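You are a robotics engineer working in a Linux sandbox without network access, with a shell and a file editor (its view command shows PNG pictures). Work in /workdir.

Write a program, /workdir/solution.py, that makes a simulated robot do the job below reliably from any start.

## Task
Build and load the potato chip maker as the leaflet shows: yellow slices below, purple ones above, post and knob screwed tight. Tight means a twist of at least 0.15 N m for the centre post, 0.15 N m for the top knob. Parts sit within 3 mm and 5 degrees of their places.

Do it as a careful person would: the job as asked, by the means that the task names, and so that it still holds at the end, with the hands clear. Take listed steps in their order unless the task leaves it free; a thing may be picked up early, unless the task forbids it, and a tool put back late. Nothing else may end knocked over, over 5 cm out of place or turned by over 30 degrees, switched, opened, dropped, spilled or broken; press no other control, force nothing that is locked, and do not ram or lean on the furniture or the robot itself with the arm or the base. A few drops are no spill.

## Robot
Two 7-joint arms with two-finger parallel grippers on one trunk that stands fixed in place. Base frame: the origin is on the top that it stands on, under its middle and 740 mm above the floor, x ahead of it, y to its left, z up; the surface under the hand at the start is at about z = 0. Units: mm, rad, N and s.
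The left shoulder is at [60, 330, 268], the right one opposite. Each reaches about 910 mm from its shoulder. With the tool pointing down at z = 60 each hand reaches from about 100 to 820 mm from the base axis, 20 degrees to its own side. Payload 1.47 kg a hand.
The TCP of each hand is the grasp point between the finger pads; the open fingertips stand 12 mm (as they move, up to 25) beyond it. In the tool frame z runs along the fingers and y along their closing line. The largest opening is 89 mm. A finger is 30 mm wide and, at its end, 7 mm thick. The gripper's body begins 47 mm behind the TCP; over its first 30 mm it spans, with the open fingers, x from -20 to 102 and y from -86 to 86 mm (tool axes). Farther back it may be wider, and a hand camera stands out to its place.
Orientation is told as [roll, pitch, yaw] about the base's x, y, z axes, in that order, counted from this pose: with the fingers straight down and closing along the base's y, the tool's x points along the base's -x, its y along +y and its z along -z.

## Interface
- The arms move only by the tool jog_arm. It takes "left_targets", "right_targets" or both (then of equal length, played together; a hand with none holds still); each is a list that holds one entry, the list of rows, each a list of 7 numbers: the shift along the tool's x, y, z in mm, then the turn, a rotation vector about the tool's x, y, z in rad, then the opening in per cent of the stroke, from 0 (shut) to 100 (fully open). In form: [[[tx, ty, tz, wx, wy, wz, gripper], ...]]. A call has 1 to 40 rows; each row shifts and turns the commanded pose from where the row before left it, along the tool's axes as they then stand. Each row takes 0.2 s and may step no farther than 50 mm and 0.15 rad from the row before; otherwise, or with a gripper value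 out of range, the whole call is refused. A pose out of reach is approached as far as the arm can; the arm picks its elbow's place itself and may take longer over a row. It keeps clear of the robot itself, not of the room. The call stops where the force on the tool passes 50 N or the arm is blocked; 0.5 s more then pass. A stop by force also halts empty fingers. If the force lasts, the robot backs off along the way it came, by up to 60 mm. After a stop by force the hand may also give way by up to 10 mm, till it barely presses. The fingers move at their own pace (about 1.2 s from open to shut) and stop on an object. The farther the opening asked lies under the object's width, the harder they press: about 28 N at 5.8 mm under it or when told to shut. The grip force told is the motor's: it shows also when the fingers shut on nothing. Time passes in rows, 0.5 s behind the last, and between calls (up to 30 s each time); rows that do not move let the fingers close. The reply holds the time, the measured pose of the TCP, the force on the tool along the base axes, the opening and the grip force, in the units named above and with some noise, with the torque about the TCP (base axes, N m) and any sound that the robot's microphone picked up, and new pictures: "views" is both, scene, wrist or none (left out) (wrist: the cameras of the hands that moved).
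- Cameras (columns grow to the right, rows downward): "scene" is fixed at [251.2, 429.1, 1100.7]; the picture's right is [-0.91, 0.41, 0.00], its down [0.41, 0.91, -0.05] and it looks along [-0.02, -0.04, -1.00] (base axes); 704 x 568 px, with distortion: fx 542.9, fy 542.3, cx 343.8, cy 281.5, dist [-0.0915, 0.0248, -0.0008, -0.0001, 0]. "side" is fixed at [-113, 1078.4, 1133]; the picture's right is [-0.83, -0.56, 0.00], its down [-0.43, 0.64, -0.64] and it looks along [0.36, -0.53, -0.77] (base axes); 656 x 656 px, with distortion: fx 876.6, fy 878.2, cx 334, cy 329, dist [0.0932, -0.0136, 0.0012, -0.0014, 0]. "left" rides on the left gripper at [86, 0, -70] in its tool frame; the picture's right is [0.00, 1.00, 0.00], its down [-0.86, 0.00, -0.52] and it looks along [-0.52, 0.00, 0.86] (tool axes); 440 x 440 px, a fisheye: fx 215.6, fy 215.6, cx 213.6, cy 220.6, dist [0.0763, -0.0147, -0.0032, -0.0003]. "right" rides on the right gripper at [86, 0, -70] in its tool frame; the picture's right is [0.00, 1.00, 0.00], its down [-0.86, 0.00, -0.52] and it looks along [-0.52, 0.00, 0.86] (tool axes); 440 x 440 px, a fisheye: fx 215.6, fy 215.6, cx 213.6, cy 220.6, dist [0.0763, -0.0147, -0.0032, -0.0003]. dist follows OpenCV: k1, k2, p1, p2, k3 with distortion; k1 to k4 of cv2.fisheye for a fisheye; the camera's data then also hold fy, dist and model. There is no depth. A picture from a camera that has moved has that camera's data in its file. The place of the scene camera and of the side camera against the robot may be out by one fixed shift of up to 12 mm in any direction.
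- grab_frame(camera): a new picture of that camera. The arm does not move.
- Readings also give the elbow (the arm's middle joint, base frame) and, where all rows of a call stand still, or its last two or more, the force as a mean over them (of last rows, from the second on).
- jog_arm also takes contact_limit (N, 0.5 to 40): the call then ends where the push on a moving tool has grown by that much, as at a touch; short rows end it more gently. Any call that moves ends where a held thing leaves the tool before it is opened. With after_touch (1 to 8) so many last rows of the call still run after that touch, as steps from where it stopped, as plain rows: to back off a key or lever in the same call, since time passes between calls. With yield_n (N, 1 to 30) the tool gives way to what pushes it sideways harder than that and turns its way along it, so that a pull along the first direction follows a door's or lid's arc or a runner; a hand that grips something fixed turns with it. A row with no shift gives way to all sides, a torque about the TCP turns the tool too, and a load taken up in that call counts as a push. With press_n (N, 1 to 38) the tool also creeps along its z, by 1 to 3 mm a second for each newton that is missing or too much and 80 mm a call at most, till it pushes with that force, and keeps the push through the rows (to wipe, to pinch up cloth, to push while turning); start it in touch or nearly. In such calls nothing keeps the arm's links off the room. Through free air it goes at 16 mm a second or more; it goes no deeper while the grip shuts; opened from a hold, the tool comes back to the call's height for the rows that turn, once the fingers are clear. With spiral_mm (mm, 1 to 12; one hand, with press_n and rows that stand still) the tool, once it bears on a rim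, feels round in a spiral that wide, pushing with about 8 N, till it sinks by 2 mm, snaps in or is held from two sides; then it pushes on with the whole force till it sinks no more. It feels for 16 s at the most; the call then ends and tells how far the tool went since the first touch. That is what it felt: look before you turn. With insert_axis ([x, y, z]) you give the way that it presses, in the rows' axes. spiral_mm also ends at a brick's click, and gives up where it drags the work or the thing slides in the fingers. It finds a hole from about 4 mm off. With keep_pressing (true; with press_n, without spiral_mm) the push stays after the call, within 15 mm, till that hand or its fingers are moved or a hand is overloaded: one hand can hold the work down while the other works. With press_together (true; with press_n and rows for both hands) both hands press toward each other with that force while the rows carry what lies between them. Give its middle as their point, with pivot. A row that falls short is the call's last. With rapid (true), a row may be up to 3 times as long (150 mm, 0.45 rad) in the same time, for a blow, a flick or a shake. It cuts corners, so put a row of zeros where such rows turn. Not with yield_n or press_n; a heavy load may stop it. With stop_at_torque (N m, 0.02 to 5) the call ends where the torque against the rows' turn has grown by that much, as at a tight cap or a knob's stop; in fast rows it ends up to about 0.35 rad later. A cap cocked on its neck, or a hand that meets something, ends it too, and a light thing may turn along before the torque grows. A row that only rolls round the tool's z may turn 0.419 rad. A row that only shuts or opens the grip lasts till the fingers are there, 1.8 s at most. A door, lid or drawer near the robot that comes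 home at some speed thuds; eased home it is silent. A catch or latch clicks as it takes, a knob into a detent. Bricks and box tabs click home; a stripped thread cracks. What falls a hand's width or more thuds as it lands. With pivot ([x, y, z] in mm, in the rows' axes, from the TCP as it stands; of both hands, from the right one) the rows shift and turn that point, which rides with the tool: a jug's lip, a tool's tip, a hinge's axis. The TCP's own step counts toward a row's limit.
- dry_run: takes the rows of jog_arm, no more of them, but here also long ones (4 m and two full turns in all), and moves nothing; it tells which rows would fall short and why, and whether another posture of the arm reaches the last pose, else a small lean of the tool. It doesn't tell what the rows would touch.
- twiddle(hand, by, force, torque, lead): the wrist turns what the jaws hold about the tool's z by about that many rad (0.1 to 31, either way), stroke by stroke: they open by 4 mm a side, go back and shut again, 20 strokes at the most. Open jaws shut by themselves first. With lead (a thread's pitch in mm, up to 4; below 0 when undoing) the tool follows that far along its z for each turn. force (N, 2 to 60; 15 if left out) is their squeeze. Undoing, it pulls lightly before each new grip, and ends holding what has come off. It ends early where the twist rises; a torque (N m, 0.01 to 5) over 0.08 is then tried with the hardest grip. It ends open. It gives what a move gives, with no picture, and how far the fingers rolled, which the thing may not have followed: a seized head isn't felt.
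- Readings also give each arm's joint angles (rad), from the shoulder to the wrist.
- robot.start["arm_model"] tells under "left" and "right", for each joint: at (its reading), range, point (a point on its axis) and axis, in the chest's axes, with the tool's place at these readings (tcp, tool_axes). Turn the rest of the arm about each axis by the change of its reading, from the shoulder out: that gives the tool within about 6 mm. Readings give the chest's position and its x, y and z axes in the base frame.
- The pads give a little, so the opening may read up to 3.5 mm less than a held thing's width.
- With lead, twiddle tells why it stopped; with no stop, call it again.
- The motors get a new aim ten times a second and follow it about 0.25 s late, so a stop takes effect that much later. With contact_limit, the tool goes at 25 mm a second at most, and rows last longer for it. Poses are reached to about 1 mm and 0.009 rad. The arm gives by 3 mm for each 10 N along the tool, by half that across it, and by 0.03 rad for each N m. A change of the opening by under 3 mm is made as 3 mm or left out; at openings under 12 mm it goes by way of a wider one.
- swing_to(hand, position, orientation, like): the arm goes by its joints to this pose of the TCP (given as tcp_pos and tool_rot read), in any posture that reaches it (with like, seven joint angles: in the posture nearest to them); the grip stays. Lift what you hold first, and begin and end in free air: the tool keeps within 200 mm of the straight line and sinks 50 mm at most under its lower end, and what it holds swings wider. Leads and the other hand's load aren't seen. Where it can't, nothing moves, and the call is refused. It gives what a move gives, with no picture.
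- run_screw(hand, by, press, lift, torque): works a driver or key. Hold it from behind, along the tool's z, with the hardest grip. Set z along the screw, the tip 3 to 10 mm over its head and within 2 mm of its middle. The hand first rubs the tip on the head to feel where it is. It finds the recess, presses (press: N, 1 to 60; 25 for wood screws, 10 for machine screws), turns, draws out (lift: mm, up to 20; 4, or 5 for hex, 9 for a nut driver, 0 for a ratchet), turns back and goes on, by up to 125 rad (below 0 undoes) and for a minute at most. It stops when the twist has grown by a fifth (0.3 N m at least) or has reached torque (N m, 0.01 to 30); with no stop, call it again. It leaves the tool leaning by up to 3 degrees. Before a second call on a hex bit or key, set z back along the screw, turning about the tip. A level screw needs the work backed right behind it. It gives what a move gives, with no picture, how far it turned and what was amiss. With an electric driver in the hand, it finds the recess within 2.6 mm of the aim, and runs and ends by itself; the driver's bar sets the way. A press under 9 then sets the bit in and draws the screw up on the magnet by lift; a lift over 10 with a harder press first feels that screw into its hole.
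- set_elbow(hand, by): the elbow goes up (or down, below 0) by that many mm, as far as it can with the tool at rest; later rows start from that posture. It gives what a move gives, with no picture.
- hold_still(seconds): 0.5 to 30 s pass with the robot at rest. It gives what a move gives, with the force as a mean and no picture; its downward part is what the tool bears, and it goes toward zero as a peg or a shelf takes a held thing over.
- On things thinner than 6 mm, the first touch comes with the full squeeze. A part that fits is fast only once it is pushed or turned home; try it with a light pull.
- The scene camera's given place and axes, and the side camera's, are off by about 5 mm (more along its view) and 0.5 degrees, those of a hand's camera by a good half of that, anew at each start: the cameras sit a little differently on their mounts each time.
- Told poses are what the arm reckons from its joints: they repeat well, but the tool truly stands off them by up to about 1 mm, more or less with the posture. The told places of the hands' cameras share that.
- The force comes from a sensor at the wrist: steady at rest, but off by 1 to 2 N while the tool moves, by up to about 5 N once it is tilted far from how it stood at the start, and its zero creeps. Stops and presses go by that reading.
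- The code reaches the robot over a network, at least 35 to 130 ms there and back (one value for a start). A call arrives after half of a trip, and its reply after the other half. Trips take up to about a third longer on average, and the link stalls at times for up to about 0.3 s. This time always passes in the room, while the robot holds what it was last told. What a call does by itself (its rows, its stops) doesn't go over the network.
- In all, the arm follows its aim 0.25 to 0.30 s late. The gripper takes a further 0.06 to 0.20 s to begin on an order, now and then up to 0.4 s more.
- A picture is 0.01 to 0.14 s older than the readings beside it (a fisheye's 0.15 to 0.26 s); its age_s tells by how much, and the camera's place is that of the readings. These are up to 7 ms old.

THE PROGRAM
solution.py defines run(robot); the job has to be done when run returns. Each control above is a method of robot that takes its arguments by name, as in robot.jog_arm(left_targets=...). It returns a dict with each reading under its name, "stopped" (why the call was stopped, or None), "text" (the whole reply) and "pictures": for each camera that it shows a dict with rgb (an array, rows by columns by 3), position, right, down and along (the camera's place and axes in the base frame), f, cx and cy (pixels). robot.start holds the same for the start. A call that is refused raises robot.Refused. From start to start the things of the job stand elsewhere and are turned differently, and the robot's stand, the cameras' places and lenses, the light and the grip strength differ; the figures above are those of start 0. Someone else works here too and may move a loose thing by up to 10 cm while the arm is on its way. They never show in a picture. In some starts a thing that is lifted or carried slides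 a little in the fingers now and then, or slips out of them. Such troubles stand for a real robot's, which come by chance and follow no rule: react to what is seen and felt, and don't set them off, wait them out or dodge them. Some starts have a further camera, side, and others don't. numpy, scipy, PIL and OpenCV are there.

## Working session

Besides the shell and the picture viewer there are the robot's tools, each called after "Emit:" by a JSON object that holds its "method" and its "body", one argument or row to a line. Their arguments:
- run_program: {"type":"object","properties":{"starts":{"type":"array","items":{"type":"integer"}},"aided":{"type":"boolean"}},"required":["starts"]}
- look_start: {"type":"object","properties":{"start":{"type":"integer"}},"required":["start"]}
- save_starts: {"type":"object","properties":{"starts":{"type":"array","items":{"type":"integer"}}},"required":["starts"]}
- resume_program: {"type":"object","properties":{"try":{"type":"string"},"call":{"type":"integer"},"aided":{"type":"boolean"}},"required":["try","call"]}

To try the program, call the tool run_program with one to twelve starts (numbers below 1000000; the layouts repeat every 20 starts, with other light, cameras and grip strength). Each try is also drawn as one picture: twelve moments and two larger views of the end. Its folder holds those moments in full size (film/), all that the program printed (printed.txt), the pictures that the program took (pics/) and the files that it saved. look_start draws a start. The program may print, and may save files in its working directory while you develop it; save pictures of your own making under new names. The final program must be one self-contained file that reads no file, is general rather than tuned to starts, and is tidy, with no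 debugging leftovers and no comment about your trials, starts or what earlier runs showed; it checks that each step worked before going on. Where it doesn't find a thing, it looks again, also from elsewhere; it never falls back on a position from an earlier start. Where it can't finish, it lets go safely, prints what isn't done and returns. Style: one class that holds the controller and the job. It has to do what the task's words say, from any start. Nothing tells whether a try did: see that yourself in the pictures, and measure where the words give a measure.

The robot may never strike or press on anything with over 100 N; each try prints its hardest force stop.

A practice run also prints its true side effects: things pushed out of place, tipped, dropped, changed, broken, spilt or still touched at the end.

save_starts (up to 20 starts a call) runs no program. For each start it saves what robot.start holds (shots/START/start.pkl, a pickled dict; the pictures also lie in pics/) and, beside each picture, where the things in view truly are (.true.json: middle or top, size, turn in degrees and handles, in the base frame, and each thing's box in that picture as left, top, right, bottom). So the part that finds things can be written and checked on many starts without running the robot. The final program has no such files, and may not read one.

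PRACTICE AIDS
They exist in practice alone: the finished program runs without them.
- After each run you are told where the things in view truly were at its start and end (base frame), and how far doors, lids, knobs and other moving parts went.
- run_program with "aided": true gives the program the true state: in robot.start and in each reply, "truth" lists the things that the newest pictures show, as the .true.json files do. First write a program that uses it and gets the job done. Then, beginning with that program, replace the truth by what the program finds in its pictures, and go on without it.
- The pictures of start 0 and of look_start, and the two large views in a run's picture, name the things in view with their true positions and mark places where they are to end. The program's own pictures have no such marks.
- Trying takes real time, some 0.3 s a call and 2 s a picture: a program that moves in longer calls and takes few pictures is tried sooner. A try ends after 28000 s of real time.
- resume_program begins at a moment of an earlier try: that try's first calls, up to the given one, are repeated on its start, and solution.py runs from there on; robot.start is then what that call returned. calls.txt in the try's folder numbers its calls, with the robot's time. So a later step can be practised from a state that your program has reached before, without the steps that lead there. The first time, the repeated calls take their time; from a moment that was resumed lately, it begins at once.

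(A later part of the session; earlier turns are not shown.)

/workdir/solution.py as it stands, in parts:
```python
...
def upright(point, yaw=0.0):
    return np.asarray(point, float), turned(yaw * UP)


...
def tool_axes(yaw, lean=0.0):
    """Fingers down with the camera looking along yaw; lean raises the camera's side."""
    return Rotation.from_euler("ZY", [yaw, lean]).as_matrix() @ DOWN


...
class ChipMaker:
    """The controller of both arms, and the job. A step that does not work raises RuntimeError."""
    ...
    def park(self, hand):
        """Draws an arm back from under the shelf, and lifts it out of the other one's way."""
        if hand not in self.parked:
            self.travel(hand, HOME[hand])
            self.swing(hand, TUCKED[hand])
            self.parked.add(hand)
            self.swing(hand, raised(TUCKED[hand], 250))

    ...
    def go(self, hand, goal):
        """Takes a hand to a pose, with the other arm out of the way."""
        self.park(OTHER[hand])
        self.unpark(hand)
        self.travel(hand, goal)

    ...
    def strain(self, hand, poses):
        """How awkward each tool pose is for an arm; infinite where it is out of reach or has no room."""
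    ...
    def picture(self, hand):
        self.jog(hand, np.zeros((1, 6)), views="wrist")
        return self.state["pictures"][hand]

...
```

Emit:
{"method": "run_program", "body": {
  "starts": [900,901,902,903,904,905,906,907,908,909]
}}

```text
start 900: the program ran to its end; ended at 863 s after 564 calls; force stops 0; side effects: none; picture: runs/093_start900/film.png
truly, at the start (base frame, mm): drip dish middle [322.0, 311.0, 21.0], turned 58.0 degrees; slotted ring middle [239.0, -54.0, 13.0], turned -89.0 degrees; yellow potato slice middle [214.0, 578.0, 28.0], turned -93.0 degrees; yellow potato slice middle [258.0, 576.0, 28.0], turned -93.0 degrees; yellow potato slice middle [302.0, 574.0, 28.0], turned -93.0 degrees; yellow potato slice middle [345.0, 571.0, 28.0], turned -93.0 degrees; yellow potato slice middle [389.0, 569.0, 28.0], turned -93.0 degrees; yellow potato slice middle [433.0, 567.0, 28.0], turned -93.0 degrees; slotted ring middle [389.0, 37.0, 13.0], turned -89.0 degrees; purple potato slice middle [218.0, 658.0, 28.0], turned -93.0 degrees; purple potato slice middle [262.0, 656.0, 28.0], turned -93.0 degrees; purple potato slice middle [306.0, 654.0, 28.0], turned -93.0 degrees; purple potato slice middle [350.0, 651.0, 28.0], turned -93.0 degrees; purple potato slice middle [394.0, 649.0, 28.0], turned -93.0 degrees; purple potato slice middle [438.0, 646.0, 28.0], turned -93.0 degrees; centre post middle [405.0, -93.0, 49.0], turned 91.0 degrees
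truly, at the end (base frame, mm): drip dish middle [322.0, 310.0, 21.0], turned 58.0 degrees; slotted ring middle [323.0, 310.0, 95.0], turned -34.0 degrees; yellow potato slice middle [364.0, 281.0, 35.0], turned 145.0 degrees; yellow potato slice middle [368.0, 332.0, 35.0], turned -155.0 degrees; yellow potato slice middle [327.0, 361.0, 35.0], turned -95.0 degrees; yellow potato slice middle [318.0, 259.0, 35.0], turned 85.0 degrees; yellow potato slice middle [283.0, 338.0, 35.0], turned 145.0 degrees; yellow potato slice middle [279.0, 289.0, 35.0], turned -154.0 degrees; slotted ring middle [323.0, 310.0, 19.0], turned -35.0 degrees; purple potato slice middle [367.0, 282.0, 111.0], turned 146.0 degrees; purple potato slice middle [368.0, 332.0, 111.0], turned -154.0 degrees; purple potato slice middle [321.0, 259.0, 111.0], turned 86.0 degrees; purple potato slice middle [326.0, 361.0, 111.0], turned -93.0 degrees; purple potato slice middle [280.0, 288.0, 111.0], turned -154.0 degrees; purple potato slice middle [283.0, 337.0, 111.0], turned 146.0 degrees; centre post middle [322.0, 310.0, 72.0], turned 141.0 degrees
The post is tight at 0.30 N m.
Setback: the ring slipped out of the fingers.
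Setback: the fingers met something on their way round the ring.
The knob is tight at 0.33 N m.

start 901: the program ran to its end; ended at 923 s after 580 calls; force stops 0; side effects: none; picture: runs/093_start901/film.png
truly, at the start (base frame, mm): drip dish middle [347.0, 353.0, 21.0], turned 86.0 degrees; slotted ring middle [247.0, -131.0, 13.0], turned -84.0 degrees; yellow potato slice middle [212.0, 646.0, 28.0], turned -104.0 degrees; yellow potato slice middle [255.0, 636.0, 28.0], turned -104.0 degrees; yellow potato slice middle [298.0, 625.0, 28.0], turned -104.0 degrees; yellow potato slice middle [340.0, 614.0, 28.0], turned -104.0 degrees; yellow potato slice middle [383.0, 603.0, 28.0], turned -104.0 degrees; yellow potato slice middle [426.0, 593.0, 28.0], turned -104.0 degrees; slotted ring middle [387.0, -26.0, 13.0], turned -84.0 degrees; purple potato slice middle [232.0, 724.0, 28.0], turned -104.0 degrees; purple potato slice middle [275.0, 713.0, 28.0], turned -104.0 degrees; purple potato slice middle [317.0, 703.0, 28.0], turned -104.0 degrees; purple potato slice middle [360.0, 692.0, 28.0], turned -104.0 degrees; purple potato slice middle [403.0, 681.0, 28.0], turned -104.0 degrees; purple potato slice middle [445.0, 670.0, 28.0], turned -104.0 degrees; centre post middle [415.0, -154.0, 49.0], turned 96.0 degrees
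truly, at the end (base frame, mm): drip dish middle [347.0, 354.0, 21.0], turned 85.0 degrees; slotted ring middle [348.0, 353.0, 95.0], turned -23.0 degrees; yellow potato slice middle [394.0, 333.0, 35.0], turned 154.0 degrees; yellow potato slice middle [390.0, 383.0, 35.0], turned -145.0 degrees; yellow potato slice middle [353.0, 304.0, 35.0], turned 95.0 degrees; yellow potato slice middle [343.0, 404.0, 35.0], turned -85.0 degrees; yellow potato slice middle [308.0, 325.0, 35.0], turned -145.0 degrees; yellow potato slice middle [304.0, 375.0, 35.0], turned 155.0 degrees; slotted ring middle [348.0, 354.0, 19.0], turned -25.0 degrees; purple potato slice middle [394.0, 333.0, 111.0], turned 157.0 degrees; purple potato slice middle [389.0, 384.0, 111.0], turned -143.0 degrees; purple potato slice middle [354.0, 303.0, 111.0], turned 96.0 degrees; purple potato slice middle [342.0, 404.0, 111.0], turned -83.0 degrees; purple potato slice middle [309.0, 325.0, 111.0], turned -144.0 degrees; purple potato slice middle [303.0, 374.0, 111.0], turned 157.0 degrees; centre post middle [347.0, 354.0, 72.0], turned 145.0 degrees
The post is tight at 0.29 N m.
Setback: the upper ring has turned on its stud.
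The knob is tight at 0.30 N m.

start 902: the program ran to its end; ended at 912 s after 580 calls; force stops 0; side effects: none; picture: runs/093_start902/film.png
truly, at the start (base frame, mm): drip dish middle [326.0, -33.0, 21.0], turned -166.0 degrees; slotted ring middle [243.0, -446.0, 13.0], turned -79.0 degrees; yellow potato slice middle [217.0, 249.0, 28.0], turned -85.0 degrees; yellow potato slice middle [261.0, 252.0, 28.0], turned -85.0 degrees; yellow potato slice middle [305.0, 256.0, 28.0], turned -85.0 degrees; yellow potato slice middle [349.0, 260.0, 28.0], turned -85.0 degrees; yellow potato slice middle [393.0, 263.0, 28.0], turned -85.0 degrees; yellow potato slice middle [436.0, 267.0, 28.0], turned -85.0 degrees; slotted ring middle [373.0, -328.0, 13.0], turned -79.0 degrees; purple potato slice middle [210.0, 328.0, 28.0], turned -85.0 degrees; purple potato slice middle [254.0, 332.0, 28.0], turned -85.0 degrees; purple potato slice middle [298.0, 336.0, 28.0], turned -85.0 degrees; purple potato slice middle [342.0, 339.0, 28.0], turned -85.0 degrees; purple potato slice middle [386.0, 343.0, 28.0], turned -85.0 degrees; purple potato slice middle [430.0, 347.0, 28.0], turned -85.0 degrees; centre post middle [413.0, -453.0, 49.0], turned 101.0 degrees
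truly, at the end (base frame, mm): drip dish middle [325.0, -33.0, 21.0], turned -166.0 degrees; slotted ring middle [326.0, -32.0, 19.0], turned 37.0 degrees; yellow potato slice middle [333.0, -82.0, 35.0], turned -83.0 degrees; yellow potato slice middle [374.0, -52.0, 35.0], turned -23.0 degrees; yellow potato slice middle [285.0, -63.0, 35.0], turned 37.0 degrees; yellow potato slice middle [365.0, -2.0, 35.0], turned 37.0 degrees; yellow potato slice middle [320.0, 18.0, 35.0], turned -83.0 degrees; slotted ring middle [325.0, -32.0, 95.0], turned -20.0 degrees; purple potato slice middle [334.0, -82.0, 111.0], turned 100.0 degrees; purple potato slice middle [372.0, -48.0, 111.0], turned -20.0 degrees; purple potato slice middle [285.0, -65.0, 111.0], turned 40.0 degrees; purple potato slice middle [363.0, -1.0, 111.0], turned 39.0 degrees; purple potato slice middle [277.0, -14.0, 111.0], turned -20.0 degrees; purple potato slice middle [317.0, 19.0, 111.0], turned -80.0 degrees; centre post middle [325.0, -33.0, 72.0], turned -179.0 degrees; top knob middle [325.0, -33.0, 118.0], turned 147.0 degrees
The post is tight at 0.48 N m.
The knob is tight at 0.29 N m.

start 903: the program ran to its end; ended at 835 s after 536 calls; force stops 0; side effects: none; picture: runs/093_start903/film.png
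truly, at the start (base frame, mm): drip dish middle [284.0, 331.0, 21.0], turned -132.0 degrees; slotted ring middle [180.0, -161.0, 13.0], turned -89.0 degrees; yellow potato slice middle [178.0, 624.0, 28.0], turned -96.0 degrees; yellow potato slice middle [222.0, 619.0, 28.0], turned -96.0 degrees; yellow potato slice middle [266.0, 615.0, 28.0], turned -96.0 degrees; yellow potato slice middle [309.0, 610.0, 28.0], turned -96.0 degrees; yellow potato slice middle [353.0, 606.0, 28.0], turned -96.0 degrees; yellow potato slice middle [397.0, 601.0, 28.0], turned -96.0 degrees; slotted ring middle [329.0, -68.0, 13.0], turned -89.0 degrees; purple potato slice middle [186.0, 703.0, 28.0], turned -96.0 degrees; purple potato slice middle [230.0, 699.0, 28.0], turned -96.0 degrees; purple potato slice middle [274.0, 694.0, 28.0], turned -96.0 degrees; purple potato slice middle [318.0, 690.0, 28.0], turned -96.0 degrees; purple potato slice middle [361.0, 685.0, 28.0], turned -96.0 degrees; purple potato slice middle [405.0, 681.0, 28.0], turned -96.0 degrees; centre post middle [346.0, -198.0, 49.0], turned 91.0 degrees
truly, at the end (base frame, mm): drip dish middle [285.0, 331.0, 21.0], turned -133.0 degrees; slotted ring middle [284.0, 332.0, 95.0], turned -27.0 degrees; yellow potato slice middle [331.0, 307.0, 35.0], turned 153.0 degrees; yellow potato slice middle [328.0, 357.0, 35.0], turned -147.0 degrees; yellow potato slice middle [288.0, 279.0, 35.0], turned 93.0 degrees; yellow potato slice middle [282.0, 380.0, 35.0], turned -88.0 degrees; yellow potato slice middle [242.0, 302.0, 35.0], turned -147.0 degrees; yellow potato slice middle [239.0, 353.0, 35.0], turned 153.0 degrees; slotted ring middle [285.0, 330.0, 19.0], turned -27.0 degrees; purple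 potato slice middle [330.0, 309.0, 111.0], turned 154.0 degrees; purple potato slice middle [326.0, 360.0, 111.0], turned -147.0 degrees; purple potato slice middle [287.0, 281.0, 111.0], turned 94.0 degrees; purple potato slice middle [281.0, 383.0, 111.0], turned -86.0 degrees; purple potato slice middle [244.0, 305.0, 111.0], turned -147.0 degrees; purple potato slice middle [241.0, 353.0, 111.0], turned 153.0 degrees; top knob middle [285.0, 331.0, 118.0], turned 105.0 degrees
The post is tight at 0.29 N m.
The knob is tight at 0.30 N m.

start 904: the program ran to its end; ended at 1047 s after 642 calls; force stops 0; side effects: none; picture: runs/093_start904/film.png
truly, at the start (base frame, mm): drip dish middle [342.0, 1.0, 21.0], turned -159.0 degrees; slotted ring middle [269.0, -412.0, 13.0], turned -92.0 degrees; yellow potato slice middle [224.0, 361.0, 28.0], turned -108.0 degrees; yellow potato slice middle [266.0, 347.0, 28.0], turned -108.0 degrees; yellow potato slice middle [308.0, 334.0, 28.0], turned -108.0 degrees; yellow potato slice middle [350.0, 321.0, 28.0], turned -108.0 degrees; yellow potato slice middle [392.0, 307.0, 28.0], turned -108.0 degrees; yellow potato slice middle [433.0, 294.0, 28.0], turned -108.0 degrees; slotted ring middle [422.0, -327.0, 13.0], turned -92.0 degrees; purple potato slice middle [248.0, 437.0, 28.0], turned -108.0 degrees; purple potato slice middle [290.0, 424.0, 28.0], turned -108.0 degrees; purple potato slice middle [332.0, 410.0, 28.0], turned -108.0 degrees; purple potato slice middle [374.0, 397.0, 28.0], turned -108.0 degrees; purple potato slice middle [416.0, 383.0, 28.0], turned -108.0 degrees; purple potato slice middle [458.0, 370.0, 28.0], turned -108.0 degrees; centre post middle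 [432.0, -458.0, 49.0], turned 88.0 degrees
truly, at the end (base frame, mm): drip dish middle [342.0, 1.0, 21.0], turned -159.0 degrees; slotted ring middle [342.0, 1.0, 95.0], turned -19.0 degrees; yellow potato slice middle [352.0, -46.0, 35.0], turned 101.0 degrees; yellow potato slice middle [389.0, -14.0, 35.0], turned 161.0 degrees; yellow potato slice middle [305.0, -32.0, 35.0], turned 41.0 degrees; yellow potato slice middle [380.0, 35.0, 35.0], turned -138.0 degrees; yellow potato slice middle [297.0, 18.0, 35.0], turned 161.0 degrees; yellow potato slice middle [333.0, 50.0, 35.0], turned 101.0 degrees; slotted ring middle [342.0, 2.0, 19.0], turned -19.0 degrees; purple potato slice middle [353.0, -47.0, 111.0], turned 102.0 degrees; purple potato slice middle [390.0, -15.0, 111.0], turned 161.0 degrees; purple potato slice middle [305.0, -33.0, 111.0], turned 41.0 degrees; purple potato slice middle [380.0, 34.0, 111.0], turned -139.0 degrees; purple potato slice middle [296.0, 17.0, 111.0], turned 161.0 degrees; purple potato slice middle [333.0, 48.0, 111.0], turned 101.0 degrees; top knob middle [342.0, 1.0, 118.0], turned 75.0 degrees
The post is tight at 0.34 N m.
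The knob is tight at 0.26 N m.

start 905: the program ran to its end; ended at 917 s after 576 calls; force stops 0; side effects: none; picture: runs/093_start905/film.png
truly, at the start (base frame, mm): drip dish middle [281.0, 147.0, 21.0], turned 54.0 degrees; slotted ring middle [234.0, -209.0, 13.0], turned -93.0 degrees; yellow potato slice middle [173.0, 512.0, 28.0], turned -98.0 degrees; yellow potato slice middle [217.0, 506.0, 28.0], turned -98.0 degrees; yellow potato slice middle [260.0, 500.0, 28.0], turned -98.0 degrees; yellow potato slice middle [304.0, 494.0, 28.0], turned -98.0 degrees; yellow potato slice middle [348.0, 488.0, 28.0], turned -98.0 degrees; yellow potato slice middle [391.0, 482.0, 28.0], turned -98.0 degrees; slotted ring middle [390.0, -128.0, 13.0], turned -93.0 degrees; purple potato slice middle [184.0, 591.0, 28.0], turned -98.0 degrees; purple potato slice middle [228.0, 585.0, 28.0], turned -98.0 degrees; purple potato slice middle [271.0, 579.0, 28.0], turned -98.0 degrees; purple potato slice middle [315.0, 573.0, 28.0], turned -98.0 degrees; purple potato slice middle [358.0, 567.0, 28.0], turned -98.0 degrees; purple potato slice middle [402.0, 561.0, 28.0], turned -98.0 degrees; centre post middle [397.0, -259.0, 49.0], turned 87.0 degrees
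truly, at the end (base frame, mm): drip dish middle [281.0, 146.0, 21.0], turned 54.0 degrees; slotted ring middle [282.0, 146.0, 95.0], turned -61.0 degrees; yellow potato slice middle [303.0, 101.0, 35.0], turned 116.0 degrees; yellow potato slice middle [333.0, 142.0, 35.0], turned 177.0 degrees; yellow potato slice middle [254.0, 103.0, 35.0], turned 57.0 degrees; yellow potato slice middle [310.0, 187.0, 35.0], turned -124.0 degrees; yellow potato slice middle [231.0, 147.0, 35.0], turned 176.0 degrees; yellow potato slice middle [260.0, 189.0, 35.0], turned 117.0 degrees; slotted ring middle [281.0, 145.0, 19.0], turned -63.0 degrees; purple potato slice middle [308.0, 101.0, 111.0], turned 119.0 degrees; purple potato slice middle [333.0, 145.0, 111.0], turned 179.0 degrees; purple potato slice middle [256.0, 102.0, 111.0], turned 59.0 degrees; purple potato slice middle [308.0, 190.0, 111.0], turned -121.0 degrees; purple potato slice middle [233.0, 147.0, 111.0], turned 179.0 degrees; purple potato slice middle [258.0, 188.0, 111.0], turned 119.0 degrees; centre post middle [281.0, 146.0, 72.0], turned 138.0 degrees
The post is tight at 0.29 N m.
Setback: the upper ring has turned on its stud.
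The knob is tight at 0.28 N m.

start 906: the program ran to its end; ended at 948 s after 606 calls; force stops 0; side effects: none; picture: runs/093_start906/film.png
truly, at the start (base frame, mm): drip dish middle [289.0, -122.0, 21.0], turned 165.0 degrees; slotted ring middle [158.0, -586.0, 13.0], turned -104.0 degrees; yellow potato slice middle [190.0, 77.0, 28.0], turned -92.0 degrees; yellow potato slice middle [234.0, 75.0, 28.0], turned -92.0 degrees; yellow potato slice middle [278.0, 74.0, 28.0], turned -92.0 degrees; yellow potato slice middle [322.0, 73.0, 28.0], turned -92.0 degrees; yellow potato slice middle [366.0, 72.0, 28.0], turned -92.0 degrees; yellow potato slice middle [410.0, 71.0, 28.0], turned -92.0 degrees; slotted ring middle [325.0, -535.0, 13.0], turned -104.0 degrees; purple potato slice middle [192.0, 157.0, 28.0], turned -92.0 degrees; purple potato slice middle [236.0, 155.0, 28.0], turned -92.0 degrees; purple potato slice middle [280.0, 154.0, 28.0], turned -92.0 degrees; purple potato slice middle [324.0, 153.0, 28.0], turned -92.0 degrees; purple potato slice middle [368.0, 152.0, 28.0], turned -92.0 degrees; purple potato slice middle [412.0, 151.0, 28.0], turned -92.0 degrees; centre post middle [308.0, -665.0, 49.0], turned 76.0 degrees
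truly, at the end (base frame, mm): drip dish middle [289.0, -122.0, 21.0], turned 165.0 degrees; slotted ring middle [289.0, -121.0, 19.0], turned 29.0 degrees; yellow potato slice middle [289.0, -170.0, 35.0], turned -91.0 degrees; yellow potato slice middle [331.0, -146.0, 35.0], turned -32.0 degrees; yellow potato slice middle [245.0, -146.0, 35.0], turned 29.0 degrees; yellow potato slice middle [332.0, -98.0, 35.0], turned 28.0 degrees; yellow potato slice middle [246.0, -96.0, 35.0], turned -31.0 degrees; yellow potato slice middle [290.0, -72.0, 35.0], turned -91.0 degrees; slotted ring middle [289.0, -122.0, 95.0], turned -30.0 degrees; purple potato slice middle [289.0, -170.0, 111.0], turned -90.0 degrees; purple potato slice middle [330.0, -146.0, 111.0], turned -30.0 degrees; purple potato slice middle [244.0, -148.0, 111.0], turned 30.0 degrees; purple potato slice middle [331.0, -98.0, 111.0], turned 30.0 degrees; purple potato slice middle [244.0, -96.0, 111.0], turned -30.0 degrees; purple potato slice middle [289.0, -70.0, 111.0], turned -90.0 degrees; top knob middle [289.0, -122.0, 118.0], turned 152.0 degrees
The post is tight at 0.31 N m.
The knob is tight at 0.33 N m.
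Setback: the slice did not go into its slot.

start 907: the program ran to its end; ended at 960 s after 596 calls; force stops 0; side effects: none; picture: runs/093_start907/film.png
truly, at the start (base frame, mm): drip dish middle [338.0, -75.0, 21.0], turned -14.0 degrees; slotted ring middle [259.0, -514.0, 13.0], turned -85.0 degrees; yellow potato slice middle [215.0, 209.0, 28.0], turned -83.0 degrees; yellow potato slice middle [259.0, 215.0, 28.0], turned -83.0 degrees; yellow potato slice middle [302.0, 220.0, 28.0], turned -83.0 degrees; yellow potato slice middle [346.0, 225.0, 28.0], turned -83.0 degrees; yellow potato slice middle [390.0, 231.0, 28.0], turned -83.0 degrees; yellow potato slice middle [433.0, 236.0, 28.0], turned -83.0 degrees; slotted ring middle [401.0, -412.0, 13.0], turned -85.0 degrees; purple potato slice middle [205.0, 288.0, 28.0], turned -83.0 degrees; purple potato slice middle [249.0, 294.0, 28.0], turned -83.0 degrees; purple potato slice middle [292.0, 299.0, 28.0], turned -83.0 degrees; purple potato slice middle [336.0, 305.0, 28.0], turned -83.0 degrees; purple potato slice middle [380.0, 310.0, 28.0], turned -83.0 degrees; purple potato slice middle [423.0, 316.0, 28.0], turned -83.0 degrees; centre post middle [427.0, -540.0, 49.0], turned 95.0 degrees
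truly, at the end (base frame, mm): drip dish middle [338.0, -75.0, 21.0], turned -14.0 degrees; slotted ring middle [338.0, -75.0, 95.0], turned 38.0 degrees; yellow potato slice middle [344.0, -126.0, 35.0], turned -83.0 degrees; yellow potato slice middle [383.0, -93.0, 35.0], turned -25.0 degrees; yellow potato slice middle [298.0, -105.0, 35.0], turned 37.0 degrees; yellow potato slice middle [378.0, -45.0, 35.0], turned 36.0 degrees; yellow potato slice middle [292.0, -54.0, 35.0], turned -24.0 degrees; yellow potato slice middle [333.0, -25.0, 35.0], turned -84.0 degrees; slotted ring middle [339.0, -74.0, 19.0], turned -23.0 degrees; purple potato slice middle [345.0, -126.0, 111.0], turned 99.0 degrees; purple potato slice middle [385.0, -93.0, 111.0], turned -22.0 degrees; purple potato slice middle [297.0, -106.0, 111.0], turned 38.0 degrees; purple potato slice middle [376.0, -45.0, 111.0], turned 38.0 degrees; purple potato slice middle [290.0, -56.0, 111.0], turned -22.0 degrees; purple potato slice middle [330.0, -24.0, 111.0], turned -82.0 degrees; centre post middle [338.0, -75.0, 72.0], turned 144.0 degrees
The post is tight at 0.29 N m.
The knob is tight at 0.30 N m.
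Setback: the purple slice slipped out of the fingers.

start 908: the program ran to its end; ended at 1016 s after 640 calls; force stops 0; side effects: none; picture: runs/093_start908/film.png
truly, at the start (base frame, mm): drip dish middle [330.0, -1.0, 21.0], turned 86.0 degrees; slotted ring middle [234.0, -375.0, 13.0], turned -87.0 degrees; yellow potato slice middle [245.0, 340.0, 28.0], turned -82.0 degrees; yellow potato slice middle [289.0, 346.0, 28.0], turned -82.0 degrees; yellow potato slice middle [332.0, 352.0, 28.0], turned -82.0 degrees; yellow potato slice middle [376.0, 358.0, 28.0], turned -82.0 degrees; yellow potato slice middle [419.0, 364.0, 28.0], turned -82.0 degrees; yellow potato slice middle [463.0, 369.0, 28.0], turned -82.0 degrees; slotted ring middle [380.0, -278.0, 13.0], turned -87.0 degrees; purple potato slice middle [234.0, 419.0, 28.0], turned -82.0 degrees; purple potato slice middle [278.0, 425.0, 28.0], turned -82.0 degrees; purple potato slice middle [321.0, 431.0, 28.0], turned -82.0 degrees; purple potato slice middle [365.0, 437.0, 28.0], turned -82.0 degrees; purple potato slice middle [409.0, 443.0, 28.0], turned -82.0 degrees; purple potato slice middle [452.0, 449.0, 28.0], turned -82.0 degrees; centre post middle [401.0, -407.0, 49.0], turned 93.0 degrees
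truly, at the end (base frame, mm): drip dish middle [329.0, 1.0, 21.0], turned 86.0 degrees; slotted ring middle [329.0, 1.0, 19.0], turned -20.0 degrees; yellow potato slice middle [337.0, -47.0, 35.0], turned 101.0 degrees; yellow potato slice middle [375.0, -15.0, 35.0], turned -20.0 degrees; yellow potato slice middle [292.0, -30.0, 35.0], turned -140.0 degrees; yellow potato slice middle [367.0, 33.0, 35.0], turned 40.0 degrees; yellow potato slice middle [282.0, 18.0, 35.0], turned -20.0 degrees; yellow potato slice middle [321.0, 50.0, 35.0], turned -80.0 degrees; slotted ring middle [330.0, 0.0, 95.0], turned -21.0 degrees; purple potato slice middle [375.0, -18.0, 111.0], turned 159.0 degrees; purple potato slice middle [337.0, -50.0, 111.0], turned 99.0 degrees; purple potato slice middle [370.0, 32.0, 111.0], turned -141.0 degrees; purple potato slice middle [322.0, 48.0, 111.0], turned 99.0 degrees; purple potato slice middle [285.0, 18.0, 111.0], turned 159.0 degrees; purple potato slice middle [290.0, -31.0, 111.0], turned 39.0 degrees; centre post middle [329.0, 1.0, 72.0], turned 143.0 degrees
The post is tight at 0.39 N m.
The knob is tight at 0.28 N m.
Setback: the purple slice slipped out of the fingers.

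start 909: the program ran to its end; ended at 886 s after 560 calls; force stops 0; side effects: none; picture: runs/093_start909/film.png
truly, at the start (base frame, mm): drip dish middle [357.0, 194.0, 21.0], turned -19.0 degrees; slotted ring middle [270.0, -244.0, 13.0], turned -100.0 degrees; yellow potato slice middle [226.0, 488.0, 28.0], turned -101.0 degrees; yellow potato slice middle [269.0, 480.0, 28.0], turned -101.0 degrees; yellow potato slice middle [312.0, 471.0, 28.0], turned -101.0 degrees; yellow potato slice middle [355.0, 463.0, 28.0], turned -101.0 degrees; yellow potato slice middle [399.0, 455.0, 28.0], turned -101.0 degrees; yellow potato slice middle [442.0, 447.0, 28.0], turned -101.0 degrees; slotted ring middle [434.0, -183.0, 13.0], turned -100.0 degrees; purple potato slice middle [241.0, 566.0, 28.0], turned -101.0 degrees; purple potato slice middle [284.0, 558.0, 28.0], turned -101.0 degrees; purple potato slice middle [327.0, 550.0, 28.0], turned -101.0 degrees; purple potato slice middle [370.0, 542.0, 28.0], turned -101.0 degrees; purple potato slice middle [413.0, 533.0, 28.0], turned -101.0 degrees; purple potato slice middle [457.0, 525.0, 28.0], turned -101.0 degrees; centre post middle [425.0, -313.0, 49.0], turned 80.0 degrees
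truly, at the end (base frame, mm): drip dish middle [357.0, 195.0, 21.0], turned -20.0 degrees; slotted ring middle [358.0, 194.0, 95.0], turned -52.0 degrees; yellow potato slice middle [388.0, 153.0, 35.0], turned 127.0 degrees; yellow potato slice middle [407.0, 200.0, 35.0], turned -174.0 degrees; yellow potato slice middle [337.0, 147.0, 35.0], turned 66.0 degrees; yellow potato slice middle [379.0, 240.0, 35.0], turned -114.0 degrees; yellow potato slice middle [310.0, 189.0, 35.0], turned -174.0 degrees; yellow potato slice middle [330.0, 234.0, 35.0], turned 126.0 degrees; slotted ring middle [358.0, 194.0, 19.0], turned -54.0 degrees; purple potato slice middle [390.0, 153.0, 111.0], turned 128.0 degrees; purple potato slice middle [409.0, 201.0, 111.0], turned -173.0 degrees; purple potato slice middle [339.0, 146.0, 111.0], turned 68.0 degrees; purple potato slice middle [377.0, 242.0, 111.0], turned -112.0 degrees; purple potato slice middle [310.0, 188.0, 111.0], turned -172.0 degrees; purple potato slice middle [328.0, 233.0, 111.0], turned 128.0 degrees; centre post middle [357.0, 195.0, 72.0], turned 129.0 degrees
The post is tight at 0.32 N m.
The knob is tight at 0.31 N m.
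```

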